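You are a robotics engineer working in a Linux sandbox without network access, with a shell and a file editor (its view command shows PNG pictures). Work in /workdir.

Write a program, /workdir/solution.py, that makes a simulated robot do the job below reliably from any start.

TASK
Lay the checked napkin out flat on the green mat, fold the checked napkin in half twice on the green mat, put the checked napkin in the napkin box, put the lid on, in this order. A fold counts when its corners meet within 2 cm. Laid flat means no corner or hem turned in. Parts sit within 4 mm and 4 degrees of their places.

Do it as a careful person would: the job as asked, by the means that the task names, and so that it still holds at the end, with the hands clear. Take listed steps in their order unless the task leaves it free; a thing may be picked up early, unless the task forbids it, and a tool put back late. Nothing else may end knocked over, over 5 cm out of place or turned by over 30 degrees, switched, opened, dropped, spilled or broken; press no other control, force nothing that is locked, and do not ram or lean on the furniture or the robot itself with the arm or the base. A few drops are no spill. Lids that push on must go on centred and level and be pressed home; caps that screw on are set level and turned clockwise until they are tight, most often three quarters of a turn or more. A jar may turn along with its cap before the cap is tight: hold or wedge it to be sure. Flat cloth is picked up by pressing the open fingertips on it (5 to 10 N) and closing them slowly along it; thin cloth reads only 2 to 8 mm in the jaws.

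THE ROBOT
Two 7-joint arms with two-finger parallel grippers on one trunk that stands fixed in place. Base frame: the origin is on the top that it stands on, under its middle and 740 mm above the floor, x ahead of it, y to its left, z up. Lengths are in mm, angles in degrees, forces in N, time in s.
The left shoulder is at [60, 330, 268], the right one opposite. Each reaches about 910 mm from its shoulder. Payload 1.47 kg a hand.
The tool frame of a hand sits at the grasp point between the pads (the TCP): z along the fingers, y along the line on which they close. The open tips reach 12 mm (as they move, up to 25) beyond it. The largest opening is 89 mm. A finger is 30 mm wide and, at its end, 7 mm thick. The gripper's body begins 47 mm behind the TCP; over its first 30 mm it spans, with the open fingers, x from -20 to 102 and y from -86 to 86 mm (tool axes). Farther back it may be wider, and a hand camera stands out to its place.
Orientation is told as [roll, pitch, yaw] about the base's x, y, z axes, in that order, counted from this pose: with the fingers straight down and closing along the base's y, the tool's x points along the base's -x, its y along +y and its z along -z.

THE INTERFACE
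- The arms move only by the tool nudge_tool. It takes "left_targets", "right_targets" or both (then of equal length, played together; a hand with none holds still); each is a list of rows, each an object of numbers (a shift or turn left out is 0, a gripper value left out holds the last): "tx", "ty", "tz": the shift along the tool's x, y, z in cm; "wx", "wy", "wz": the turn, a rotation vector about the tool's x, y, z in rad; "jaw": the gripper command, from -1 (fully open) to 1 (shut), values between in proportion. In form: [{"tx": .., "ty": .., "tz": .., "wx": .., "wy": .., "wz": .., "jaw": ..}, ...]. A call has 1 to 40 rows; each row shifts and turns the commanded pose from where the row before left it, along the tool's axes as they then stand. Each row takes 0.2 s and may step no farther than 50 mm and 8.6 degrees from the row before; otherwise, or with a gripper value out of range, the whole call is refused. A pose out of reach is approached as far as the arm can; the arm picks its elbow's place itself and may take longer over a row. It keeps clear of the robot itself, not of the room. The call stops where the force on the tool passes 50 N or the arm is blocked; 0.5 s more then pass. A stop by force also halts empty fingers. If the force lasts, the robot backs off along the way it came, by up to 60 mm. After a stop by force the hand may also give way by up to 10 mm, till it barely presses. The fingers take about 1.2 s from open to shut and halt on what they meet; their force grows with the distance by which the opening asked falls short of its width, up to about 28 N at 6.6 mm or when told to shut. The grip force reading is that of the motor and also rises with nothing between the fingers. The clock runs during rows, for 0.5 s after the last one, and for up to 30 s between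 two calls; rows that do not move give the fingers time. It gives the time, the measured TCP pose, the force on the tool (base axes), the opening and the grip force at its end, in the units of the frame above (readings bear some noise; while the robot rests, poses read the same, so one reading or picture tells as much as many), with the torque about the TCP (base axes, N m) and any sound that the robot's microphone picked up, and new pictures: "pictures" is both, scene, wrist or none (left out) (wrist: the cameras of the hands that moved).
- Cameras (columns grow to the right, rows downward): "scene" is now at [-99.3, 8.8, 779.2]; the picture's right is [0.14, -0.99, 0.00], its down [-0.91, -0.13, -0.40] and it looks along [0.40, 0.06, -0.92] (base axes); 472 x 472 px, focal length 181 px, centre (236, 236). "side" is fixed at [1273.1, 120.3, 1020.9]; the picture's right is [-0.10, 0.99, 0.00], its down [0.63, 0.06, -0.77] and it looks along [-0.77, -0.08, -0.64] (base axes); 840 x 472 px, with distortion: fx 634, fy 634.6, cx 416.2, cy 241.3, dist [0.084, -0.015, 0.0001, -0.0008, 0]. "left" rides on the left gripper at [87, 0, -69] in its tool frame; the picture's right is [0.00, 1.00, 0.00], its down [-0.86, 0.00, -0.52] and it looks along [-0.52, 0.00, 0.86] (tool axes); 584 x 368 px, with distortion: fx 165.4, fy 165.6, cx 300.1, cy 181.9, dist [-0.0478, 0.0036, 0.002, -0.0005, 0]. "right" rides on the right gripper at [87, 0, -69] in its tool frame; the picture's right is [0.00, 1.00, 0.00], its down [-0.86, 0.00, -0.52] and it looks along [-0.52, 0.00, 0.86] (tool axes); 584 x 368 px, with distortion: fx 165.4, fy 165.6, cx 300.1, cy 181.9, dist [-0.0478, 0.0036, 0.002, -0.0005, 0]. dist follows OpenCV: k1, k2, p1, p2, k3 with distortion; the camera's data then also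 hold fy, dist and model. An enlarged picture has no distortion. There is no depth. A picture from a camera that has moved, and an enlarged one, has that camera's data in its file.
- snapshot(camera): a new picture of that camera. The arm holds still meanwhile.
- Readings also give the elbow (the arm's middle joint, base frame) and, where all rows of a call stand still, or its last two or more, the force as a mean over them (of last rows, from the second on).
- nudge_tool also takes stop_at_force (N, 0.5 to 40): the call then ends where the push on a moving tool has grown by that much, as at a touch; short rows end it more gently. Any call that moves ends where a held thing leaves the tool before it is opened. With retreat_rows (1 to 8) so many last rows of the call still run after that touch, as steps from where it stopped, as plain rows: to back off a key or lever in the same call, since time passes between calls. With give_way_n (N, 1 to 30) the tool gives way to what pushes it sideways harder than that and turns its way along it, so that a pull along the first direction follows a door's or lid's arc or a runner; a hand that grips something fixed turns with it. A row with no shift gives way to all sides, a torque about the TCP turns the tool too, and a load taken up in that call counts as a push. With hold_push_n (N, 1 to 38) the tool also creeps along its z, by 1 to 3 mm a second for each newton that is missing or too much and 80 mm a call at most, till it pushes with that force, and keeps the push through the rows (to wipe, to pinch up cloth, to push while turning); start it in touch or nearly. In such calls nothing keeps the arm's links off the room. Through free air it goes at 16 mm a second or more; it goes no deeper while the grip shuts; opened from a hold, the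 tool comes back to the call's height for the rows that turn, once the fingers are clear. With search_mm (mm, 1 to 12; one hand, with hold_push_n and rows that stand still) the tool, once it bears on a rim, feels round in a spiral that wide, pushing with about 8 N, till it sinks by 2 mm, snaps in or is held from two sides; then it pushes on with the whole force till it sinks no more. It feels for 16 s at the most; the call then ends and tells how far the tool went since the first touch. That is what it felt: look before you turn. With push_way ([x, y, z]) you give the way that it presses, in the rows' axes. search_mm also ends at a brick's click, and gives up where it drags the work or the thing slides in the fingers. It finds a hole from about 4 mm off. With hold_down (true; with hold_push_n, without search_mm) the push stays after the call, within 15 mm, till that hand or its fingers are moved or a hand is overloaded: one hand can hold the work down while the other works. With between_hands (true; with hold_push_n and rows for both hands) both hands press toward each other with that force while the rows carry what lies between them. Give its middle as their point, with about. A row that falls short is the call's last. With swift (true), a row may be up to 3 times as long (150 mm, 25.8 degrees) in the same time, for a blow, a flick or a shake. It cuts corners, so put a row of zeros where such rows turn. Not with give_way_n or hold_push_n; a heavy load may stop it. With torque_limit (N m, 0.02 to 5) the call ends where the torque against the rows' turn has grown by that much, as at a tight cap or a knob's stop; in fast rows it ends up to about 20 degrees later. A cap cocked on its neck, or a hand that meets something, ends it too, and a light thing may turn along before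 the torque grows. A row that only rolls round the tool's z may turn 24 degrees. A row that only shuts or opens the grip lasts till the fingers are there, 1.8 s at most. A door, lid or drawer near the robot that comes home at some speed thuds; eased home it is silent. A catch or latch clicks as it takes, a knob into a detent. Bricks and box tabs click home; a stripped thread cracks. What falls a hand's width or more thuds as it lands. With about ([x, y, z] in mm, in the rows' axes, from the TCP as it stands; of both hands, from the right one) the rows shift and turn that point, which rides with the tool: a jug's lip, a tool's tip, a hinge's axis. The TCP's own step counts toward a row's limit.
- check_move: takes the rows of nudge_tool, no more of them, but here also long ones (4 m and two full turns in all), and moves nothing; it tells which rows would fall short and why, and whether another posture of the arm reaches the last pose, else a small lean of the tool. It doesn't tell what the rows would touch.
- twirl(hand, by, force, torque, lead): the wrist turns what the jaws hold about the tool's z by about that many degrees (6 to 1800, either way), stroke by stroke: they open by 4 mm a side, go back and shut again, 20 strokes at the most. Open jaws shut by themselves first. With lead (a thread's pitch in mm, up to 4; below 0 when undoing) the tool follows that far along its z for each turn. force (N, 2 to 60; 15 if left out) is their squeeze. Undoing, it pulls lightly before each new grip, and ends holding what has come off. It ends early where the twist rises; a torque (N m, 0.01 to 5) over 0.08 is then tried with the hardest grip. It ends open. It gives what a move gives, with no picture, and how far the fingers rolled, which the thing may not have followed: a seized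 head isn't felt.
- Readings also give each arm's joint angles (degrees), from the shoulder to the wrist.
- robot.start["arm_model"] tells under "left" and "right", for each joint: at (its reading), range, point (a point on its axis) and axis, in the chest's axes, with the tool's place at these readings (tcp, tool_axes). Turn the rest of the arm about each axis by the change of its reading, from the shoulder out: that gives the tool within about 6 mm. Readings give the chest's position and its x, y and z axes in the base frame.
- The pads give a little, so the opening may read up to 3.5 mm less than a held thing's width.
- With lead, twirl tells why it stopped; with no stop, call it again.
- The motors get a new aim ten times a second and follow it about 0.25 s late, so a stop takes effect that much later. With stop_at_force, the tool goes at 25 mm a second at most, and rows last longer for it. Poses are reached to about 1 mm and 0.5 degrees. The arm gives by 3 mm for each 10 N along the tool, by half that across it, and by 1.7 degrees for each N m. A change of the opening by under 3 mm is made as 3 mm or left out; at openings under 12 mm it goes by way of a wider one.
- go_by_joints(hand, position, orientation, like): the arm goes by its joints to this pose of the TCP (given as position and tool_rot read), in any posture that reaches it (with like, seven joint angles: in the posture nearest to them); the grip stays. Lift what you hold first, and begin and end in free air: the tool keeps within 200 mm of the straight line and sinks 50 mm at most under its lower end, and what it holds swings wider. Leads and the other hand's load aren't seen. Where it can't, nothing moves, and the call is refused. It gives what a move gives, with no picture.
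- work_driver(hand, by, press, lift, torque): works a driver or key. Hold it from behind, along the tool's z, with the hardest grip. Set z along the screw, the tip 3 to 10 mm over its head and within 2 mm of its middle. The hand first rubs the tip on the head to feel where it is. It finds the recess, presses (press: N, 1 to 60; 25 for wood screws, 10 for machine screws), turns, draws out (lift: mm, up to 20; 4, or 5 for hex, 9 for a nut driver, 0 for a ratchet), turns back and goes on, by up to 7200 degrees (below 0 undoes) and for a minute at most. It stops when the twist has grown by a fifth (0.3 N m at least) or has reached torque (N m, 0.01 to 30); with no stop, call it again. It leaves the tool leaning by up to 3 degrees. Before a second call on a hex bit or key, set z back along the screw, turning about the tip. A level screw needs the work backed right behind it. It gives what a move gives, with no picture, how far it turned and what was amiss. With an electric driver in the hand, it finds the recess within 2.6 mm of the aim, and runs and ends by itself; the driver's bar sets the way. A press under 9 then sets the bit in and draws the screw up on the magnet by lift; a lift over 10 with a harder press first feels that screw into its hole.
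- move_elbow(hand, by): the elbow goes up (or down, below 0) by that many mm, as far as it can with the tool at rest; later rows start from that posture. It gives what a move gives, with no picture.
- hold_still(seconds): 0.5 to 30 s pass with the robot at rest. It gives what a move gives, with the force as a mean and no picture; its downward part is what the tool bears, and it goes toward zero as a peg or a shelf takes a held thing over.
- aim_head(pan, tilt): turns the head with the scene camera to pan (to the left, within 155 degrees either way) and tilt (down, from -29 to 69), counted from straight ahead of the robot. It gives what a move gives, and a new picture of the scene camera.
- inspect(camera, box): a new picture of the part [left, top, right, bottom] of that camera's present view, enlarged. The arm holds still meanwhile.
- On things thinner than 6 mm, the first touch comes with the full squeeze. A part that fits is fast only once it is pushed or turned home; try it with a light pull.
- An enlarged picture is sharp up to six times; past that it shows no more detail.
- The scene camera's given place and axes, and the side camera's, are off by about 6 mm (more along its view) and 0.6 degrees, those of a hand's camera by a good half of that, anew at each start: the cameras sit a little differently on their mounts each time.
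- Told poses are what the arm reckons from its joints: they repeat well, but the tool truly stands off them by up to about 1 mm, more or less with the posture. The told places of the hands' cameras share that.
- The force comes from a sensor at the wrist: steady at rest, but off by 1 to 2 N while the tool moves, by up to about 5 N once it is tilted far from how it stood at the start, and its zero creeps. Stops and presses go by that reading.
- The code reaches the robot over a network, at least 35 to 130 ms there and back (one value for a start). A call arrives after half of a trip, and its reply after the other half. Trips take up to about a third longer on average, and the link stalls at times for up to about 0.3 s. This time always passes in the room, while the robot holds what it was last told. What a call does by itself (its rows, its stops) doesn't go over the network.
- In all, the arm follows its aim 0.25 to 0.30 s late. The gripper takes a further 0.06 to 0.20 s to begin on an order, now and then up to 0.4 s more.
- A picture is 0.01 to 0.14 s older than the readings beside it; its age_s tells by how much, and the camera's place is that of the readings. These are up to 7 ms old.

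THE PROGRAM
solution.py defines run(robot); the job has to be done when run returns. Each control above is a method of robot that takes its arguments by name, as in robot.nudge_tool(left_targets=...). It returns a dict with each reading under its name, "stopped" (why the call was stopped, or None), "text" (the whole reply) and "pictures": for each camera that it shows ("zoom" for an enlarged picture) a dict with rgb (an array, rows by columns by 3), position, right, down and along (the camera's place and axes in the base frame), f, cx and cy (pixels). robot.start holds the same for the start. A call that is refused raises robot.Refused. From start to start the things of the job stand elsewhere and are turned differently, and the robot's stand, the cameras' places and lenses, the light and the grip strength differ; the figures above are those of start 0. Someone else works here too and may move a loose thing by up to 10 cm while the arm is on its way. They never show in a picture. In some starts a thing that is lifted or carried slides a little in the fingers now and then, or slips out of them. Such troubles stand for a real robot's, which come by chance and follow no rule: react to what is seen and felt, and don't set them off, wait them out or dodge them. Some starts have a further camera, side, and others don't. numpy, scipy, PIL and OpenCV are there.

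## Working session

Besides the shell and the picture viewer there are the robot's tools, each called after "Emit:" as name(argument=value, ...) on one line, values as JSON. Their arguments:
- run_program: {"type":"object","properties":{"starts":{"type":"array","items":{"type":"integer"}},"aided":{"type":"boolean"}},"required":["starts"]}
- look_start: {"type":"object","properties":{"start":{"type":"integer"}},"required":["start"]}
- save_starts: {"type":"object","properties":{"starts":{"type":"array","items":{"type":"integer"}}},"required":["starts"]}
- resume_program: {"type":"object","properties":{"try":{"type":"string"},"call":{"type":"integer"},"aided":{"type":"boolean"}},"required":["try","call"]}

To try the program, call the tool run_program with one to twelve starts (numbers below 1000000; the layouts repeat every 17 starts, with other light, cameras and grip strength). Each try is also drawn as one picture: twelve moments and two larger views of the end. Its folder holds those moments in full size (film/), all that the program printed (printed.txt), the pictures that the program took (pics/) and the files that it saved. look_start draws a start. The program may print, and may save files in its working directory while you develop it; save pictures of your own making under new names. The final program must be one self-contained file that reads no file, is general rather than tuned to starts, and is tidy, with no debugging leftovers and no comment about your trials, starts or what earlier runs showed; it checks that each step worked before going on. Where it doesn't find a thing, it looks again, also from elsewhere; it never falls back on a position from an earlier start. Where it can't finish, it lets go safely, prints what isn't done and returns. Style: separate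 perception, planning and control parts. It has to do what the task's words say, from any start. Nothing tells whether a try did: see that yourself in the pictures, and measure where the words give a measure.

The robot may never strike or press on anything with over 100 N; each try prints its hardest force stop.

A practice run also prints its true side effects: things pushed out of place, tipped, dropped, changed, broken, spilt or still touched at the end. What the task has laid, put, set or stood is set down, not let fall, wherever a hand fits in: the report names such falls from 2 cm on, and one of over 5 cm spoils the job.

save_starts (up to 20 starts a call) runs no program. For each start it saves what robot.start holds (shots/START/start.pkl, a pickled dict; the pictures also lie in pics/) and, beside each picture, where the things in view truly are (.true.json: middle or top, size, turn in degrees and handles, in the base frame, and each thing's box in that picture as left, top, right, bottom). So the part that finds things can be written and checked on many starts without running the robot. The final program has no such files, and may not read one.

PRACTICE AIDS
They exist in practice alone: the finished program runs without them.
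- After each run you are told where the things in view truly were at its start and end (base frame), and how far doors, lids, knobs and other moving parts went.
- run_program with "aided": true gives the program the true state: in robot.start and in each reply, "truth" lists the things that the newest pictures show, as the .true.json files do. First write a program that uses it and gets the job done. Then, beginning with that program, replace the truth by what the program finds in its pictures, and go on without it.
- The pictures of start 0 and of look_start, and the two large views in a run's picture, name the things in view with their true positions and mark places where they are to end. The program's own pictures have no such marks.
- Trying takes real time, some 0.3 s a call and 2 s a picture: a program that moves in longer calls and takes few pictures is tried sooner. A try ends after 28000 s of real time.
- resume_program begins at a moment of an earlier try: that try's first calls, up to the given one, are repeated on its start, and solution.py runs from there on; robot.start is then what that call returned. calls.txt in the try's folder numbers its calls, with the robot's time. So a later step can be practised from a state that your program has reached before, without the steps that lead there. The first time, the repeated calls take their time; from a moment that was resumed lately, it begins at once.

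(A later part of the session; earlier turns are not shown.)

```bash
cd /workdir; wc -l src/*.py; cat src/a_base.py src/b_see.py
```

```text
  108 src/a_base.py
  425 src/b_see.py
  466 src/c_plan.py
  183 src/d_control.py
  345 src/e_job.py
 1527 total
"""Lays a napkin out flat, folds it twice, puts it in its box and puts the lid on.

The file has five parts: geometry, perception, planning, control and the job itself.
Lengths are in mm, angles in degrees, forces in N; places are in the robot's base frame.
"""
import itertools
from dataclasses import dataclass, field, replace

import cv2
import numpy as np
from scipy.optimize import least_squares
from scipy.spatial.transform import Rotation

HANDS = ('left', 'right')
SHOULDER = {'left': np.array([60., 330.]), 'right': np.array([60., -330.])}
UP = np.array([0., 0., 1.])


class Setback(Exception):
    """A step did not work out; it may be tried again after a new look."""


class GiveUp(Exception):
    """The job cannot be finished."""


# ======================================================================================
# Geometry
# ======================================================================================

def length(v):
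    return float(np.linalg.norm(v))


def unit(v):
    return np.asarray(v, float) / max(length(v), 1e-9)


def heading(v):
    return float(np.degrees(np.arctan2(v[1], v[0])))


def way(angle):
    return np.array([np.cos(np.radians(angle)), np.sin(np.radians(angle))])


def left_of(v):
    return np.array([-v[1], v[0]])


def wrap(angle, period=360):
    return (angle + period / 2) % period - period / 2


def turned(v, angle):
    c, s = way(angle)
    return np.asarray(v) @ np.array([[c, s], [-s, c]])


def normal_toward(along, toward):
    """The unit normal of a direction, on the side that `toward` points to."""
    normal = left_of(unit(along))
    return normal if normal @ toward >= 0 else -normal


def at_height(xy, z):
    xy = np.asarray(xy, float)
    return np.concatenate([xy, np.full(xy.shape[:-1] + (1,), float(z))], -1)


def distance_to_segment(points, a, b):
    share = np.clip((points - a) @ (b - a) / max((b - a) @ (b - a), 1e-9), 0, 1)
    return np.linalg.norm(points - a - np.multiply.outer(share, b - a), axis=-1)


def fit_line(points):
    """A point on the line through the points, its way from first to last, and the scatter."""
    middle = points.mean(0)
    along = np.linalg.svd(points - middle, full_matrices=False)[2][0]
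    along = along if along @ (points[-1] - points[0]) >= 0 else -along
    return middle, along, float(np.std((points - middle) @ left_of(along)))


def crossing(point_a, way_a, point_b, way_b):
    steps = np.linalg.lstsq(np.stack([way_a, -way_b], 1), point_b - point_a, rcond=None)[0]
    return point_a + steps[0] * way_a


def gap_between(a, b):
    """How far two convex polygons are apart at least; below zero where they overlap."""
    normals = [left_of(unit(q - p)) for shape in (a, b) for p, q in zip(shape, np.roll(shape, 1, 0))]
    return max(max((a @ n).min() - (b @ n).max(), (b @ n).min() - (a @ n).max()) for n in normals)


@dataclass
class Block:
    """An upright square block: the box, or the lid without its bow."""
    centre: np.ndarray
    yaw: float
    side: float
    top: float
    foot: float = 0.

    def corners(self):
        return self.centre + np.array([way(self.yaw + 45 + 90 * k) for k in range(4)]) * self.side / 2 ** .5

    def vertices(self):
        return np.vstack([at_height(self.corners(), self.foot), at_height(self.corners(), self.top)])


# ======================================================================================
# Perception
# ======================================================================================

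NAPKIN = 308.
BOX = Block(np.zeros(2), 0., side=202., top=40.)
LID = Block(np.zeros(2), 0., side=212., top=24.)


class View:
    """A picture with its camera; `mount` corrects the camera's place and turn in its own axes."""

    def __init__(self, picture, mount=np.zeros(6)):
        axes = np.array([picture[name] for name in ('right', 'down', 'along')], float)
        self.picture = picture
        self.origin = np.asarray(picture['position'], float) + mount[:3] @ axes
        self.axes = Rotation.from_rotvec(mount[3:], degrees=True).as_matrix() @ axes

    def project(self, points):
        lens = self.picture
        x, y, z = np.moveaxis((np.asarray(points, float) - self.origin) @ self.axes.T, -1, 0)
        z = np.where(z > 0.35 * np.hypot(x, y), z, np.nan)
        x, y = x / z, y / z
        k1, k2, p1, p2, k3 = lens.get('dist', np.zeros(5))
        r = x * x + y * y
        gain = 1 + k1 * r + k2 * r ** 2 + k3 * r ** 3
        u = x * gain + 2 * p1 * x * y + p2 * (r + 2 * x * x)
        v = y * gain + p1 * (r + 2 * y * y) + 2 * p2 * x * y
        return np.stack([lens['f'] * u + lens['cx'], lens.get('fy', lens['f']) * v + lens['cy']], -1)

    def colours(self, pixels):
        """The colours at a grid of pixels; black outside the picture."""
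        pixels = np.nan_to_num(pixels, nan=-9).astype(np.float32) - 0.5
        return cv2.remap(self.picture['rgb'].astype(np.float32), pixels[..., 0], pixels[..., 1],
                         cv2.INTER_LINEAR)


class TopView:
    """A picture mapped onto a level plane; rows run along x and columns along y."""

    def __init__(self, view, low, high, z=0., step=1.):
        self.low, self.step = np.asarray(low, float), step
        self.xy = np.stack(np.meshgrid(np.arange(low[0], high[0], step), np.arange(low[1], high[1], step),
                                       indexing='ij'), -1)
        self.rgb = view.colours(view.project(at_height(self.xy, z)))
        self.seen = self.rgb.sum(-1) > 0

    def places(self, contour):
        return self.low + contour.reshape(-1, 2)[:, ::-1] * self.step

    def inside(self, polygon):
        pixels = np.round((polygon - self.low)[:, ::-1] / self.step).astype(np.int32)
        return cv2.fillPoly(np.zeros(self.seen.shape, np.uint8), [pixels], 1) > 0

    def read(self, layer, places):
        index = np.round((places - self.low) / self.step).astype(int)
        index = np.clip(index, 0, np.array(layer.shape[:2]) - 1)
        return layer[index[..., 0], index[..., 1]]


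def greenness(rgb):
    return (rgb[..., 1] - rgb[..., 0]) / (rgb.sum(-1) + 20)


def blueness(rgb):
    return (rgb[..., 2] - np.maximum(rgb[..., 0], rgb[..., 1])) / (rgb.sum(-1) + 20)


def warmth(rgb):
    return (rgb[..., 0] - rgb[..., 2]) / (rgb.sum(-1) + 20)


def is_blue(rgb):
    return (blueness(rgb) > -0.005) & (warmth(rgb) < -0.06)


def is_green(rgb):
    return (greenness(rgb) > 0.05) & (blueness(rgb) < -0.015)


def tidy(mask, operation, size):
    kernel = cv2.getStructuringElement(cv2.MORPH_ELLIPSE, (size, size))
    return cv2.morphologyEx(mask.astype(np.uint8), operation, kernel) > 0


def largest_contour(mask):
    contours = cv2.findContours(mask.astype(np.uint8), cv2.RETR_EXTERNAL, cv2.CHAIN_APPROX_NONE)[0]
    return max(contours, key=cv2.contourArea, default=None)


# ----- mat, box and lid ---------------------------------------------------------------

TABLE_LOW, TABLE_HIGH = (-30, -780), (840, 780)


@dataclass
class Mat:
    low: np.ndarray
    high: np.ndarray

    @property
    def centre(self):
        return (self.low + self.high) / 2

    def margin(self, points):
        """How far the outermost of the points lies inside the mat."""
        return float(min((points - self.low).min(), (self.high - points).min()))


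def find_mat(view):
    top = TopView(view, TABLE_LOW, TABLE_HIGH, step=3.)
    green = tidy(is_green(cv2.GaussianBlur(top.rgb, (0, 0), 1)), cv2.MORPH_OPEN, 3)
    contour = largest_contour(tidy(green, cv2.MORPH_DILATE, 31))
    if contour is None:
        return None
    places = top.xy[green & top.inside(top.places(contour))]
    mat = Mat(np.percentile(places, 0.2, 0) - top.step, np.percentile(places, 99.8, 0) + top.step)
    return mat if min(mat.high - mat.low) > 380 else None


def find_blocks(view):
    """The rough places of the box and the lid, by name, as far as the view shows them."""
    top = TopView(view, TABLE_LOW, TABLE_HIGH, z=LID.top + 6, step=4.)
    blue = is_blue(top.rgb).astype(np.float32)
    best, best_yaw = np.zeros_like(blue), np.zeros_like(blue)
    grid = np.stack(np.meshgrid(*[np.arange(-46, 47) * top.step] * 2, indexing='ij'), -1)
    for yaw in range(0, 90, 3):
        out = np.abs(turned(grid, -yaw)).max(-1)
        rim, around = (out > 84) & (out < 105), (out > 109) & (out < 128)
        pattern = (rim / rim.sum() - 0.5 * around / around.sum()).astype(np.float32)
        match = cv2.filter2D(blue, -1, pattern, borderType=cv2.BORDER_CONSTANT)
        best_yaw[match > best] = yaw
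        best = np.maximum(best, match)
    found = {}
    for _ in range(2):
        peak = np.unravel_index(best.argmax(), best.shape)
        if best[peak] < 0.42:
            break
        centre, yaw = top.xy[peak], float(best_yaw[peak])
        name = 'lid' if has_ribbon(top, centre, yaw) else 'box'
        found.setdefault(name, replace(LID if name == 'lid' else BOX, centre=centre, yaw=yaw))
        best[np.linalg.norm(top.xy - centre, axis=-1) < 190] = 0
    return found


def has_ribbon(top, centre, yaw):
    """Whether a bright cross runs over a blue square."""
    blue = is_blue(top.rgb)
    bright = ~blue & ~is_green(top.rgb) & (top.rgb.sum(-1) > 120)
    runs, offsets = np.arange(30, 80, 4)[:, None, None], np.arange(-28, 29, 4)[None, :, None]
    arms = fields = 0
    for along in (way(yaw + 90 * k) for k in range(4)):
        arms += top.read(bright, centre + runs * along + offsets * left_of(along)).any(1).mean() > 0.7
        fields += top.read(blue, centre + (48 + offsets / 3) * (along + left_of(along))).mean() > 0.7
    return arms >= 3 and fields >= 2


def block_edges(view, block, reach):
    """Where the outline of a blue block runs in a picture, within `reach` mm of where it is expected.

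    Gives, for each find, the two vertices and the share between them, the pixel and its normal.
    """
    vertices = block.vertices()
    foot = view.origin[:2]
    shadow = foot + (vertices[:, :2] - foot) * (view.origin[2] / (view.origin[2] - vertices[:, 2:]))
    hull = cv2.convexHull(shadow.astype(np.float32), returnPoints=False)[:, 0]
    finds = []
    for a, b in zip(hull, np.roll(hull, -1)):
        if a % 4 == b % 4:
            continue
        shares = np.linspace(0.06, 0.94, 30)
        points = vertices[a] + shares[:, None] * (vertices[b] - vertices[a])
        outward = at_height(normal_toward((vertices[b] - vertices[a])[:2], points[15, :2] - block.centre), 0)
        pixels = view.project(points)
        tangent = view.project(points + unit(vertices[b] - vertices[a])) - pixels
        outer = view.project(points + outward) - pixels
        for share, pixel, along, out in zip(shares, pixels, tangent, outer):
            if np.isfinite([pixel, along, out]).all():
                normal = normal_toward(along, out)
                shift = blue_step(view, pixel, normal, max(reach * (out @ normal), 2.))
                if shift is not None:
                    finds.append((a, b, share, *(pixel + shift * normal), *normal))
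    return np.array(finds).reshape(-1, 7)


def blue_step(view, pixel, normal, reach):
    """How many pixels along a normal blue gives way to another colour, or None."""
    steps = np.arange(-reach - 3, reach + 3.01, 0.25)
    rgb = view.colours((pixel + steps[:, None] * normal)[None])[0]
    blue, lit = is_blue(rgb), rgb.sum(-1) > 45
    ends = [i for i in range(10, len(steps) - 11)
            if blue[i - 6:i + 1].all() and not blue[i + 1:i + 9].any() and lit[i + 10]]
    if not ends:
        return None
    i = min(ends, key=lambda k: abs(steps[k]))
    span = rgb[i - 9:i + 10]
    inner, outer = span[:2].mean(0), span[-2:].mean(0)
    mix = (span - inner) @ (outer - inner) / max((outer - inner) @ (outer - inner), 1.)
    return steps[i + 9] + 0.125 - 0.25 * np.clip(mix, 0, 1).sum()


def edge_misfit(view, block, finds):
    vertices = block.vertices()
    a, b = vertices[finds[:, 0].astype(int)], vertices[finds[:, 1].astype(int)]
    pixels = view.project(a + finds[:, 2:3] * (b - a))
    return np.nan_to_num(((pixels - finds[:, 3:5]) * finds[:, 5:7]).sum(1), nan=200.)


def fit_block(pictures, block, mount, calibrate=False, reaches=(30, 12, 5, 3)):
    """Fits a block to its outline in the pictures, and with `calibrate` the camera's mount too.

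    Gives the block and the mount, or None where too little of the outline agrees.
    """
    def unpack(x):
        fitted = replace(block, centre=block.centre + x[:2], yaw=block.yaw + x[2], side=block.side + x[3])
        return fitted, mount + x[4:] if calibrate else mount

    def misfit(x):
        fitted, corrected = unpack(x)
        parts = [edge_misfit(View(p, corrected), fitted, f) for p, f in zip(pictures, finds)]
        return np.concatenate(parts + [x[3:] * prior])

    prior = np.array([1.] + ([0.15] * 3 + [1.5] * 3) * calibrate)
    x = np.zeros(3 + len(prior))
    for reach in reaches:
        fitted, corrected = unpack(x)
        finds = [block_edges(View(p, corrected), fitted, reach) for p in pictures]
        if sum(map(len, finds)) < 30:
            return None
        x = least_squares(misfit, x, loss='soft_l1' if reach > 10 else 'cauchy', f_scale=0.5).x
    agreeing = np.vstack(finds)[np.abs(misfit(x)[:-len(prior)]) < 1.5]
    sides = np.bincount(agreeing[:, 0].astype(int) % 4, minlength=4)
    return unpack(x) if np.sort(sides)[1] >= 6 else None


def clutter(view, polygon, ignored):
    """The share of a patch of the table, outside an ignored one, on which something is seen to stand."""
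    top = TopView(view, polygon.min(0), polygon.max(0), step=5.)
    patch = top.inside(polygon) & ~top.inside(ignored) & (top.rgb.sum(-1) > 200)
    bare = tidy((warmth(top.rgb) > 0.05) | is_green(top.rgb), cv2.MORPH_CLOSE, 3)
    return float((patch & ~bare).sum() / top.inside(polygon).sum())


# ----- napkin -------------------------------------------------------------------------

OUTLINE_STEP = 2.


@dataclass
class Corner:
    """A tip of the cloth's outline; `quality` tells how much it looks like a corner of the napkin."""
    place: np.ndarray
    index: int
    back: np.ndarray
    ahead: np.ndarray
    angle: float
    quality: float

    @property
    def inward(self):
        return unit(self.back + self.ahead)


@dataclass
class Cloth:
    """The napkin from above; its outline runs anticlockwise."""
    top: TopView
    mask: np.ndarray
    outline: np.ndarray
    weave: np.ndarray
    corners: list = field(default_factory=list)

    @property
    def area(self):
        return float(self.mask.sum() * self.top.step ** 2)

    @property
    def centre(self):
        return self.top.xy[self.mask].mean(0)

    def along_outline(self, index, start, stop):
        """The outline from `start` to `stop` mm after the point `index`; before it where negative."""
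        steps = np.arange(start, stop + np.sign(stop - start), np.sign(stop - start) * OUTLINE_STEP)
        return self.outline[(index + np.round(steps / OUTLINE_STEP).astype(int)) % len(self.outline)]

    def covers(self, places):
        return self.top.read(self.mask, np.asarray(places))

    def weave_at(self, place, radius=30):
        near = self.weave[np.linalg.norm(self.top.xy - place, axis=-1) < radius]
        return near.sum() / (np.abs(near).sum() + 1e-6)

    def follows_checks(self, place, along):
        """From 1 where the checks round a place run with a direction to -1 where they run aslant."""
        return float((self.weave_at(place) * np.exp(-4j * np.radians(heading(along)))).real)

    def along_checks(self, place, along):
        """The run of the checks round a place that is nearest to a direction."""
        return turned(along, wrap(np.angle(self.weave_at(place), deg=True) / 4 - heading(along), 90))


def cloth_mask(top, mat):
    """Where the napkin is: told from the mat by its colour, and from the wood by its pale checks."""
    rgb = cv2.GaussianBlur(top.rgb, (0, 0), 0.8)
    depth = np.minimum((top.xy - mat.low).min(-1), (mat.high - top.xy).min(-1))
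    green = is_green(rgb) & (depth > 0)
    if not green.any():
        return np.zeros_like(green)
    limit = 0.3 * np.median(greenness(rgb)[green])
    not_mat = (greenness(rgb) < limit) & (warmth(rgb) > -0.02) & (rgb.sum(-1) > 60)
    mask = not_mat & (depth > 6)
    wood = (depth < -12) & (warmth(rgb) > 0.1)
    if wood.any():
        pale = not_mat & (depth <= 6) & (warmth(rgb) < 0.55 * np.median(warmth(rgb)[wood]))
        pale = tidy(pale, cv2.MORPH_OPEN, 9)
        mask |= tidy(mask | pale, cv2.MORPH_CLOSE, 35) & not_mat & (depth <= 6)
    for shoulder in SHOULDER.values():
        mask &= np.linalg.norm(top.xy - shoulder, axis=-1) > 95
    return tidy(tidy(mask, cv2.MORPH_OPEN, 5), cv2.MORPH_CLOSE, 5)


def find_cloth(view, mat, z=1., window=None):
    top = TopView(view, *(window or (mat.low - 30, mat.high + 30)), z)
    contour = largest_contour(cloth_mask(top, mat))
    if contour is None or cv2.contourArea(contour) < 2500:
        return None
    mask = cv2.drawContours(np.zeros(top.seen.shape, np.uint8), [contour], -1, 1, -1) > 0
    cloth = Cloth(top, mask, even_outline(top.places(contour)), weave_of(top, mask))
    cloth.corners = find_corners(cloth)
    return cloth


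def even_outline(points):
    if np.sum(points[:, 0] * np.roll(points[:, 1], -1) - points[:, 1] * np.roll(points[:, 0], -1)) < 0:
        points = points[::-1]
    points = sum(np.roll(points, k, 0) for k in range(-2, 3)) / 5
    run = np.concatenate([[0], np.cumsum(np.linalg.norm(np.diff(points, axis=0), axis=1))])
    steps = np.arange(0, run[-1], OUTLINE_STEP)
    return np.stack([np.interp(steps, run, points[:, k]) for k in range(2)], 1)


def weave_of(top, mask):
    """The run of the checks at each place: a complex number with four times their heading."""
    shade = cv2.GaussianBlur(np.log(top.rgb[..., 1:].sum(-1) + 20), (0, 0), 1.5)
    slope = cv2.Sobel(shade, cv2.CV_32F, 0, 1) + 1j * cv2.Sobel(shade, cv2.CV_32F, 1, 0)
    inner = tidy(mask, cv2.MORPH_ERODE, 11)
    strength = np.minimum(np.abs(slope), np.percentile(np.abs(slope)[mask], 85)) ** 2
    return inner * strength * np.exp(4j * np.angle(slope))


def find_corners(cloth):
    outline, span = cloth.outline, int(26 / OUTLINE_STEP)
    back, ahead = np.roll(outline, span, 0) - outline, np.roll(outline, -span, 0) - outline
    angles = np.degrees(np.arctan2(back[:, 1], back[:, 0]) - np.arctan2(ahead[:, 1], ahead[:, 0])) % 360
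    sharpest = np.min([np.roll(angles, k) for k in range(-span, span + 1)], 0)
    corners = []
    for index in np.flatnonzero((angles == sharpest) & (angles < 145)):
        (a, way_a, rough_a), (b, way_b, rough_b) = (
            fit_line(cloth.along_outline(index, sign * 6, sign * 42)) for sign in (-1, 1))
        angle = (heading(way_a) - heading(way_b)) % 360
        place = crossing(a, way_a, b, way_b)
        blunt = length(place - outline[index])
        checks = cloth.follows_checks(outline[index] + 32 * unit(way_a + way_b),
                                      turned(unit(way_a + way_b), 45))
        quality = (np.exp(-((angle - 90) / 24) ** 2 - (max(rough_a, rough_b) / 2.5) ** 2 - (blunt / 10) ** 2)
                   * np.clip(0.4 + checks, 0, 1))
        corners.append(Corner(place if blunt < 5 else outline[index], index, way_a, way_b, angle, quality))
    return corners


def outer_square(cloth):
    """The corners, anticlockwise, of the four straight lines that the outline mostly runs along."""
    rough = cv2.boxPoints(cv2.minAreaRect(cloth.outline.astype(np.float32))).astype(float)
    if left_of(rough[1] - rough[0]) @ (rough[2] - rough[1]) < 0:
        rough = rough[::-1]
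    sides = list(zip(rough, np.roll(rough, -1, 0)))
    nearest = np.argmin([distance_to_segment(cloth.outline, a, b) for a, b in sides], 0)
    lines = []
    for k, (a, b) in enumerate(sides):
        points = cloth.outline[nearest == k]
        if len(points) < 10:
            return rough
        line = cv2.fitLine(points.astype(np.float32), cv2.DIST_HUBER, 0, 0.01, 0.01)[:, 0].astype(float)
        lines.append((line[2:], line[:2]))
    return np.array([crossing(*lines[k - 1], *lines[k]) for k in range(4)])


def side_lengths(corners):
    return np.linalg.norm(np.roll(corners, -1, 0) - corners, axis=1)


def flaws(cloth, corners):
    """How far the outline strays from a quadrangle, and how far short it falls of its corners."""
    to_sides = [distance_to_segment(cloth.outline, a, b) for a, b in zip(corners, np.roll(corners, -1, 0))]
    to_corners = np.linalg.norm(cloth.outline[:, None] - corners, axis=-1)
    return float(np.min(to_sides, 0).max()), float(to_corners.min(0).max())


def flat_corners(cloth):
    """The napkin's corners if it lies flat with no corner or hem turned in, else None."""
    corners = outer_square(cloth)
    stray, short = flaws(cloth, corners)
    skew = abs(length(corners[0] - corners[2]) - length(corners[1] - corners[3]))
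    DEV.note('flat?', side_lengths(corners), 'stray', stray, 'short', short, 'skew', skew, 'area', cloth.area ** .5)
    if side_lengths(corners).min() > NAPKIN - 12 and stray < 8 and short < 10 and skew < 22:
        return corners
    return None


def corner_near(cloth, place, inward_a, inward_b):
    """The corner of the outline near a place, where its two edges run roughly along the given ways."""
    near = cloth.outline[np.linalg.norm(cloth.outline - place, axis=1) < 70]
    if len(near) < 20:
        return None
    tip = near[np.argmin(near @ (inward_a + inward_b))]
    lines = []
    for along, across in ((inward_a, inward_b), (inward_b, inward_a)):
        run, off = (cloth.outline - tip) @ along, (cloth.outline - tip) @ across
        points = cloth.outline[(run > 10) & (run < 55) & (np.abs(off) < 0.5 * run + 8)]
        if len(points) < 10:
            return None
        lines += fit_line(points)[:2]
    return crossing(*lines)
```

```bash
cd /workdir; cat src/c_plan.py
```

```text
# ======================================================================================
# Planning
# ======================================================================================
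# A pose is [x, y, z, yaw, lean about x, lean about y] of a TCP. Its yaw is not wrapped, so
# that it also tells how far the wrist is wound. A stance is a dict of poses by hand.

TIP = 24.5             # how far nearly shut fingertips reach beyond the TCP
FREE_HEIGHT = 110.     # a TCP this high clears everything on the table
INSET = 17.            # from a side hem to the middle of a finger
DEEP, SHALLOW = 39., 15.    # from the held hem to the middle of a pinch
BITE = 28.             # from an edge to the finger that pins it while it is scooped up
NARROW_GAP = 121.      # the least distance between the hands when their cameras point outward
BOX_INSIDE = 196.
PACKED_RUN = 148.      # from the wall behind the packed napkin to the fingers on its crease
REST = {'left': np.array([300., 480., 260., -180., 0., 0.]),
        'right': np.array([300., -480., 260., -180., 0., 0.])}


def pose_at(xy, z, yaw, lean=(0., 0.)):
    return np.array([xy[0], xy[1], z, yaw, lean[0], lean[1]], float)


def tip_pose(xy, height, yaw, lean=(0., 0.)):
    """The pose that puts the fingertips at a place; the hand leans along `lean` by its length."""
    lean = np.asarray(lean, float)
    return pose_at(xy + TIP * np.radians(lean), height + TIP, yaw, left_of(lean))


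def shifted(pose, xy=(0., 0.), z=0.):
    return pose + np.array([xy[0], xy[1], z, 0, 0, 0])


def raised(pose, z=FREE_HEIGHT):
    return shifted(pose, z=max(z - pose[2], 0))


def tool_axes(pose):
    turn = Rotation.from_rotvec([*pose[4:], 0], degrees=True) * Rotation.from_euler('z', pose[3], degrees=True)
    return turn.as_matrix() @ np.diag([-1., 1., -1.])


def easy_yaw(hand, xy):
    """The yaw at which the wrist is in the middle of its range."""
    return heading(np.asarray(xy[:2]) - SHOULDER[hand]) - 180


def yaws_closing_along(hand, xy, direction):
    yaw = easy_yaw(hand, xy)
    yaw += wrap(heading(direction) - 90 - yaw, 180)
    return [yaw, yaw - 180, yaw + 180]


def wrist_of(pose):
    return pose[:3] + 282 * np.array([np.radians(pose[5]), -np.radians(pose[4]), 1])


def arm_slack(hand, pose):
    """How far a pose is from the arm's limits of reach and wrist turn; below zero beyond them."""
    reach = 720 - length(wrist_of(pose) - [*SHOULDER[hand], 268])
    from_base = length(pose[:2] - SHOULDER[hand]) - np.interp(pose[2], (100, 280), (200, 170))
    twist = 152 - abs(pose[3] - easy_yaw(hand, pose))
    return min(reach, from_base, twist, pose[0] - 90)


def forearm_points(hand, pose):
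    shoulder, wrist = np.array([*SHOULDER[hand], 268]), wrist_of(pose)
    span, along = min(length(wrist - shoulder), 728), unit(wrist - shoulder)
    ahead = (298 ** 2 + span ** 2 - 431 ** 2) / (2 * span)
    elbow = shoulder + ahead * along + np.sqrt(max(298 ** 2 - ahead ** 2, 0)) * unit(UP - along[2] * along)
    return np.vstack([np.linspace(elbow, wrist, 10), np.linspace(wrist, pose[:3], 6)[1:-1]])


def hand_footprint(pose):
    return pose[:2] + turned(np.array([[45., 90.], [-125., 90.], [-125., -90.], [45., -90.]]), pose[3])


def pair_slack(stance):
    """How much room the two arms and hands leave each other."""
    left, right = (forearm_points(hand, stance[hand]) for hand in HANDS)
    arms = np.linalg.norm(left[:, None] - right, axis=-1).min() - 105
    if length(stance['left'][:2] - stance['right'][:2]) > 400:
        return arms
    return min(arms, gap_between(*(hand_footprint(stance[hand]) for hand in HANDS)) - 10)


def slack(stances):
    """The least room along a list of stances."""
    least = np.inf
    for stance in stances:
        least = min([least] + [arm_slack(hand, pose) for hand, pose in stance.items()])
        if len(stance) == 2 and least >= 0:
            least = min(least, pair_slack(stance))
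        if least < 0:
            break
    return least


def parted(stance):
    """A stance with the hands drawn away from each other."""
    apart = 70 * unit((stance['left'] - stance['right'])[:2])
    return {hand: hover_pose(hand, pose[:2] + sign * apart, pose[2], pose[3])
            for (hand, pose), sign in zip(stance.items(), (1, -1))}


def plan_travel(now, goal):
    """Stances that take both hands through free air to a goal without meeting."""
    def room(stops):
        return min(pair_slack({hand: a[hand] + share * (b[hand] - a[hand]) for hand in HANDS})
                   for a, b in zip(stops, stops[1:]) for share in np.linspace(0.06, 1, 16))

    start, end = ({hand: raised(stance[hand]) for hand in HANDS} for stance in (now, goal))
    detours = ([[]] + [[{**start, hand: end[hand]}] for hand in HANDS]
               + [[{**end, hand: REST[hand]}] for hand in HANDS] + [[REST]])
    routes = [[start, *before, *detour, *after, end] for detour in detours
              for before in ([], [parted(start)]) for after in ([], [parted(end)])]
    enough = min(5, pair_slack(start) - 1, pair_slack(end) - 1)
    return (next((route for route in routes if room(route) >= enough), None) or max(routes, key=room)) + [goal]


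def work_centre(mat):
    """The place on the mat where both hands work best."""
    return np.clip([390., 0.], mat.centre - [45, 80], mat.centre + [45, 80])


def survey_pose(centre):
    return pose_at(centre - [70, 0], 370, -180, (0, -12))


def hover_pose(hand, xy, z, yaw=None):
    """A pose over a place, drawn toward or away from the arm's base as far as its reach needs."""
    offset = xy - SHOULDER[hand]
    radius = np.clip(length(offset), 215, np.sqrt(712 ** 2 - (z + 14) ** 2))
    return pose_at(SHOULDER[hand] + radius * unit(offset), z, easy_yaw(hand, xy) if yaw is None else yaw)


# ----- box and lid --------------------------------------------------------------------

def base_footprints():
    return [shoulder + 75 * np.array([way(a) for a in range(0, 360, 30)]) for shoulder in SHOULDER.values()]


def plan_route(block, goal, obstacles, mat):
    """Places that lead a block to its goal past the obstacles, the goal last; None if there is no way."""
    obstacles = obstacles + base_footprints()
    allowed = [min(8, gap_between(block.corners(), o) - 2, gap_between(goal.corners(), o) - 2) for o in obstacles]
    middle = (block.centre + goal.centre) / 2
    detours = [[]] + [[replace(block, centre=middle + [dx, dy], yaw=yaw)]
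                      for dx, dy in sorted(itertools.product(range(-180, 181, 60), repeat=2), key=length)
                      for yaw in (goal.yaw, block.yaw) if mat.low[0] < middle[0] + dx < mat.high[0] - 60]
    for detour in detours:
        stops = [block, *detour, goal]
        places = [replace(block, centre=a.centre + share * (b.centre - a.centre), yaw=a.yaw + share * (b.yaw - a.yaw))
                  for a, b in zip(stops, stops[1:]) for share in np.linspace(0, 1, 9)[1:]]
        if all(gap_between(place.corners(), o) >= least for place in places for o, least in zip(obstacles, allowed)):
            return places
    return None


def riding_pose(pose, block, place):
    """Where a hand that holds a block goes when the block goes to another place."""
    turn = place.yaw - block.yaw
    return pose_at(place.centre + turned(pose[:2] - block.centre, turn), pose[2], pose[3] + turn)


def carried(block, grip, pose):
    """Where a block is once the hand that took it at `grip` has gone to `pose`."""
    turn = pose[3] - grip[3]
    return replace(block, centre=pose[:2] + turned(block.centre - grip[:2], turn), yaw=block.yaw + turn)


def grips_on(name, block, hand):
    """The poses in which a hand can take the box by a wall or the lid by its bow."""
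    for k in range(4):
        outward = way(block.yaw + 90 * k)
        xy = block.centre + (name == 'box') * outward * (BOX.side / 2 - 1.5)
        for yaw in yaws_closing_along(hand, xy, outward):
            yield pose_at(xy, 40 if name == 'box' else LID.top + 25, yaw)


def plan_carry(name, block, route, hand, cloth=None):
    """The poses of a hand that carries a block along a route, the grip first; None if it cannot."""
    def worth(poses):
        room = min(slack([{hand: pose} for pose in poses + [raised(poses[0]), raised(poses[-1])]]), 60)
        if cloth is not None and room > 0 and name == 'box':
            room *= np.clip(np.linalg.norm(cloth.outline - poses[0][:2], axis=1).min() / 60, 0.01, 1)
        return room

    best = max(([grip] + [riding_pose(grip, block, place) for place in route]
                for grip in grips_on(name, block, hand)), key=worth)
    return best if worth(best) > 0 else None


def parking_places(name, block, mat):
    """Places beside the work for the box or the lid, the nearest first."""
    side = 1 if name == 'box' else -1
    y = work_centre(mat)[1] + side * 385
    y = max(y, block.centre[1]) if side > 0 else min(y, block.centre[1])
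    places = [replace(block, centre=np.array([x, y]), yaw=block.yaw - wrap(block.yaw, 90))
              for x in np.arange(mat.high[0] - 100, mat.low[0] + 100, -25)]
    places = [p for p in places if min(gap_between(p.corners(), base) for base in base_footprints()) > 70]
    return sorted(places, key=lambda place: length(place.centre - block.centre))


def plan_capping(lid, box, hand):
    """The grip on the lid and the place on the box that a hand can bring it to; None if it cannot."""
    def room(option):
        grip, seat = option
        end = riding_pose(grip, lid, seat)
        stances = [{hand: pose} for pose in (grip, raised(grip), end, raised(end, 150))]
        return min(slack(stances), 60) - 0.1 * abs(seat.yaw - lid.yaw)

    yaw = lid.yaw + wrap(box.yaw - lid.yaw, 90)
    seats = [replace(lid, centre=box.centre, yaw=yaw + turn) for turn in (0, 90, -90)]
    best = max(itertools.product(grips_on('lid', lid, hand), seats), key=room)
    return best if room(best) > 5 else None


def relay_place(lid, box, mat):
    """A place on the mat, clear of the box, where both hands reach the lid."""
    places = [replace(lid, centre=np.array([x, y], float), yaw=lid.yaw - wrap(lid.yaw, 90))
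              for x in range(230, 480, 30) for y in range(-260, 0, 20)]
    places = [place for place in places if gap_between(place.corners(), box.corners()) > 30]
    return min(places, key=lambda place: length(place.centre - [max(330, mat.low[0] + 110), -60]))


# ----- napkin -------------------------------------------------------------------------

@dataclass
class Hold:
    """Places on the napkin, one for each hand that is to take it, and the way from them into the cloth."""
    places: list
    inward: np.ndarray
    depth: float = DEEP                 # how far they lie from the edge
    span: float = NAPKIN - 2 * INSET    # the most cloth that there can be between them
    closing: list = None                # the lines on which the fingers shut, if not the inward one


@dataclass
class Grasp:
    """The hands on one edge of the napkin, as they took hold of it."""
    places: dict
    yaws: dict
    inward: np.ndarray

    @property
    def middle(self):
        return np.mean(list(self.places.values()), 0)

    @property
    def gap(self):
        return 2 * max(length(place - self.middle) for place in self.places.values())

    def stance(self, middle, height, turn=0., gap=None, lean=0.):
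        scale = gap / self.gap if gap else 1
        return {hand: tip_pose(middle + scale * turned(place - self.middle, turn), height, self.yaws[hand] + turn,
                               turned(self.inward, turn) * lean) for hand, place in self.places.items()}

    def lift(self, middle, height, turn):
        """Stances that lift the napkin and bring it, turned, over another place."""
        return [self.stance(self.middle + share * (middle - self.middle), 70 + share ** .6 * (height - 70), share * turn)
                for share in np.linspace(0, 1, 7)]


def grasps_for(hold):
    """Every way to put hands on a hold."""
    closing = hold.closing or [hold.inward] * len(hold.places)
    for hands in itertools.permutations(HANDS, len(hold.places)):
        for yaws in itertools.product(*map(yaws_closing_along, hands, hold.places, closing)):
            grasp = Grasp(dict(zip(hands, hold.places)), dict(zip(hands, yaws)), hold.inward)
            if slack([grasp.stance(grasp.middle, 0), grasp.stance(grasp.middle, FREE_HEIGHT)]) >= 0:
                yield grasp


def edge_hold(a, b, toward, depth, inset=INSET):
    along = unit(b - a)
    inward = normal_toward(along, toward - a)
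    return Hold([a + inset * along + depth * inward, b - inset * along + depth * inward], inward, depth)


def onto_cloth(cloth, place, inward):
    """The nearest place where a pinch along `inward` has both fingers on the cloth."""
    for _, dx, dy in sorted((np.hypot(dx, dy), dx, dy) for dx in range(-48, 49, 4) for dy in range(-48, 49, 4)):
        if cloth.covers([place + [dx, dy] + step * inward for step in (-16, 0, 16)]).all():
            return place + [dx, dy]
    return place


def loose_hold(cloth, places, inward, span=NAPKIN - 2 * INSET):
    """A hold near the places whose pinches run with the checks, since the cloth hardly buckles aslant."""
    closing = [cloth.along_checks(place, inward) for place in places]
    places = [onto_cloth(cloth, place, line) for place, line in zip(places, closing)]
    return Hold(places, normal_toward(places[1] - places[0], inward), DEEP, span, closing)


def hem_end(cloth, corner, sign):
    """Where the hem that leaves a corner, ahead or back along the outline, is lost from sight."""
    points = cloth.along_outline(corner.index, 0, sign * (NAPKIN + 40))
    end, lag = 25, 14
    while end < len(points) - 1:
        run = unit(points[end] - points[0])
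        if (unit(points[end] - points[end - lag]) @ run < np.cos(np.radians(38))
                or length(points[end] - points[0]) > NAPKIN + 8):
            break
        end += 1
    run = unit(points[end - lag] - points[0])
    for k in range(50, end - 35, 20):
        if cloth.follows_checks(points[k] + 22 * sign * left_of(run), points[k + 10] - points[k - 10]) < 0.1:
            return points[k]
    return points[np.argmax((points[:end] - points[0]) @ run)]


def hem_holds(cloth, held_edge):
    """Holds along a hem that runs out from a clear corner, the most promising first."""
    found = []
    for corner in cloth.corners:
        for sign in (1, -1) if corner.quality > 0.4 else ():
            end = hem_end(cloth, corner, sign)
            other = min(cloth.corners, key=lambda c: length(c.place - end))
            end, quality = (other.place, other.quality) if length(other.place - end) < 20 else (end, 0)
            reach = length(end - corner.place)
            whole = quality > 0.4 and reach > NAPKIN - 22
            if reach > 0.62 * NAPKIN:
                hold = edge_hold(corner.place, end, cloth.centre, SHALLOW if whole else DEEP)
                hold = hold if whole else loose_hold(cloth, hold.places, hold.inward)
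                again = whole and held_edge is not None and hold.inward @ held_edge > 0.8
                found.append((2 * reach / NAPKIN + corner.quality + quality + whole + 0.6 * again, hold))
    return [hold for _, hold in sorted(found, key=lambda item: -item[0])]


def tip_holds(cloth, a, b):
    """Holds just inside two tips of the outline, with the cloth's bulk on either side."""
    along = unit(b - a)
    inward = normal_toward(along, cloth.centre - a)
    places = [a + 40 * along, b - 40 * along]
    return [loose_hold(cloth, places, side * inward, min(length(b - a) + 10, 380)) for side in (1, -1)]


def far_ends(cloth):
    points = cloth.outline[::2]
    apart = np.linalg.norm(points[:, None] - points, axis=-1)
    return points[list(np.unravel_index(apart.argmax(), apart.shape))]


def unfolding_holds(cloth, last_move, held_edge):
    """The two-handed holds worth trying on a napkin that is not yet flat, the best first."""
    ends = far_ends(cloth)
    holds = hem_holds(cloth, held_edge) if cloth.area > 0.33 * NAPKIN ** 2 else []
    if last_move == 'hang' and length(ends[0] - ends[1]) > 1.1 * NAPKIN:
        return tip_holds(cloth, *ends) + holds
    if last_move == 'spread':
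        apexes = [c for c in cloth.corners if c.quality > 0.4 and np.linalg.norm(ends - c.place, axis=1).min() > 90]
        for apex in sorted(apexes, key=lambda c: -c.quality):
            for end in sorted(ends, key=lambda e: -max(unit(e - apex.place) @ w for w in (apex.back, apex.ahead))):
                hold = edge_hold(apex.place, end, cloth.centre, DEEP)
                holds.append(loose_hold(cloth, [apex.place + 42 * apex.inward, hold.places[1]], hold.inward))
    elif length(ends[0] - ends[1]) > 1.1 * NAPKIN:
        holds += tip_holds(cloth, *ends)
    return holds


def plan_hangs(cloth, mat, last_move):
    """Ways to lift a tip of the napkin and trail the cloth out: the hand, its pose on the tip, and its path."""
    centre = work_centre(mat)

    def promise(corner):
        trailing = last_move == 'hang' and corner.place[1] < cloth.centre[1]
        return corner.quality + length(corner.place - cloth.centre) / 150 + 0.5 * trailing

    for corner in sorted(cloth.corners, key=promise, reverse=True):
        inward = unit(corner.inward + unit(cloth.centre - corner.place))
        closing = cloth.along_checks(corner.place + 36 * inward, inward)
        place = onto_cloth(cloth, corner.place + 36 * inward, closing)
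        options = [(hand, side, yaw) for hand, side in (('right', 1), ('left', -1))
                   for yaw in yaws_closing_along(hand, place, closing)]
        for hand, side, yaw in options:
            end_yaw = yaw + wrap(-90 * side - heading(inward))
            path = [tip_pose(place, 150, yaw)] + [
                tip_pose(centre + [0, side * y], height, end_yaw)
                for y, height in ((-250, 425), (-235, 385), (-150, 330), (0, 190), (150, 40), (200, 6))]
            if slack([{hand: pose} for pose in [tip_pose(place, 0, yaw)] + path]) >= 0:
                yield hand, tip_pose(place, 0, yaw), path
                break


@dataclass
class Lay:
    """How the hands lay the napkin down: turned by `turn`, along `course`, counted from `origin`."""
    grasp: Grasp
    turn: float
    course: np.ndarray
    origin: np.ndarray
    profile: list

    def stances(self, gap=None):
        return [self.grasp.stance(self.origin + run * self.course, height, self.turn, gap)
                for run, height in self.profile]

    def lift(self):
        run, height = self.profile[0]
        return self.grasp.lift(self.origin + run * self.course, height, self.turn)


def plan_spread(hold, mat):
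    """Lifts a hold and lays the napkin out by trailing it; the origin is where the hands let go."""
    middles = [np.clip(work_centre(mat) + shift, mat.centre - [50, 115], mat.centre + [50, 115])
               for shift in ((0, 0), (-50, 0), (50, 30), (-50, -60), (0, 60))]
    options = []
    for grasp, course, travel in itertools.product(grasps_for(hold), (180, 0, 90, -90), (360, 320, 280)):
        turn = wrap(course + 180 - heading(grasp.inward))
        profile = [(-travel, 325 - hold.depth), (12 - travel, 295 - hold.depth), (-0.55 * travel, 165),
                   (-65, 30), (-30, hold.depth - 10), (-25, 3)]
        for rank, middle in enumerate(middles):
            lay = Lay(grasp, turn, way(course), middle + (NAPKIN / 2 - hold.depth) * way(course), profile)
            options.append((travel - 0.2 * abs(turn) - 25 * abs(way(course)[1]) - 3 * rank, lay))
    options.sort(key=lambda option: -option[0])
    return next((lay for _, lay in options if slack(lay.stances(hold.span)) > 3 and slack(lay.lift()) >= 0), None)


def plan_fold(holds, mat, courses, hanging):
    """Lifts a hold and trails the napkin's free half onto the mat; the origin is where its hem comes to lie."""
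    profile = [(-35, hanging + 24), (-25, hanging + 6), (65, hanging - 42), (170, hanging - NAPKIN / 2 + 7)]
    options = []
    for rank, hold in enumerate(holds):
        for grasp, course, dx, dy in itertools.product(grasps_for(hold), courses, (0, -30, 30), (0, 45, -45, 80)):
            turn = wrap(course - heading(grasp.inward))
            middle = work_centre(mat) + [dx, dy]
            quarters = np.array([[1, 1], [1, -1], [-1, 1], [-1, -1]]) * [NAPKIN / 4, grasp.gap / 2 + INSET]
            if mat.margin(middle + turned(quarters, course)) > 22:
                cost = 100 * rank + 0.1 * length([dx, dy]) + 0.1 * abs(turn) + abs(wrap(course, 90))
                options.append((cost, Lay(grasp, turn, way(course), middle - NAPKIN / 4 * way(course), profile)))
    for _, lay in sorted(options, key=lambda option: option[0]):
        landings = [lay.grasp.stance(lay.origin + run * lay.course, 0, lay.turn) for run in (-10, 60)]
        if slack(lay.stances() + landings) > 3 and slack(lay.lift()) >= 0:
            return lay
    return None


def edge_holds(corners, depth, inset=INSET):
    """The holds on the four edges of a napkin that lies square."""
    return [edge_hold(a, b, corners.mean(0), depth, inset) for a, b in zip(corners, np.roll(corners, -1, 0))]


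def plan_landing(lay, lower, offset):
    """Stances that bring the held edge back from the end of a lay onto the lower corners."""
    course = normal_toward(lower[0] - lower[1], lay.course)
    run, height = lay.profile[-1]
    start, end = lay.origin + run * lay.course, np.mean(lower, 0) + offset * course
    skew = wrap(heading(course) - heading(lay.course))
    return [lay.grasp.stance(start + share * (end - start), z, lay.turn + min(1.5 * share, 1) * skew)
            for share, z in ((0.55, 0.535 * height), (0.92, 18), (1, 4))]


def plan_packing(hold, box):
    """Lifts the folded napkin by its crease and draws it over a wall into the box; the origin is that wall."""
    profile = [(-30, 195), (-25, 155), (40, 130), (80, 100), (100, 55), (118, 24), (PACKED_RUN, 13)]
    options = []
    for grasp, k in itertools.product(grasps_for(hold), range(4)):
        course = way(box.yaw + 90 * k)
        turn = wrap(heading(-course) - heading(grasp.inward))
        lay = Lay(grasp, turn, course, box.centre - BOX_INSIDE / 2 * course, profile)
        room = slack(lay.stances() + lay.lift())
        if room > 3:
            options.append((abs(turn) - min(room, 40), lay))
    return min(options, key=lambda option: option[0], default=(0, None))[1]
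```

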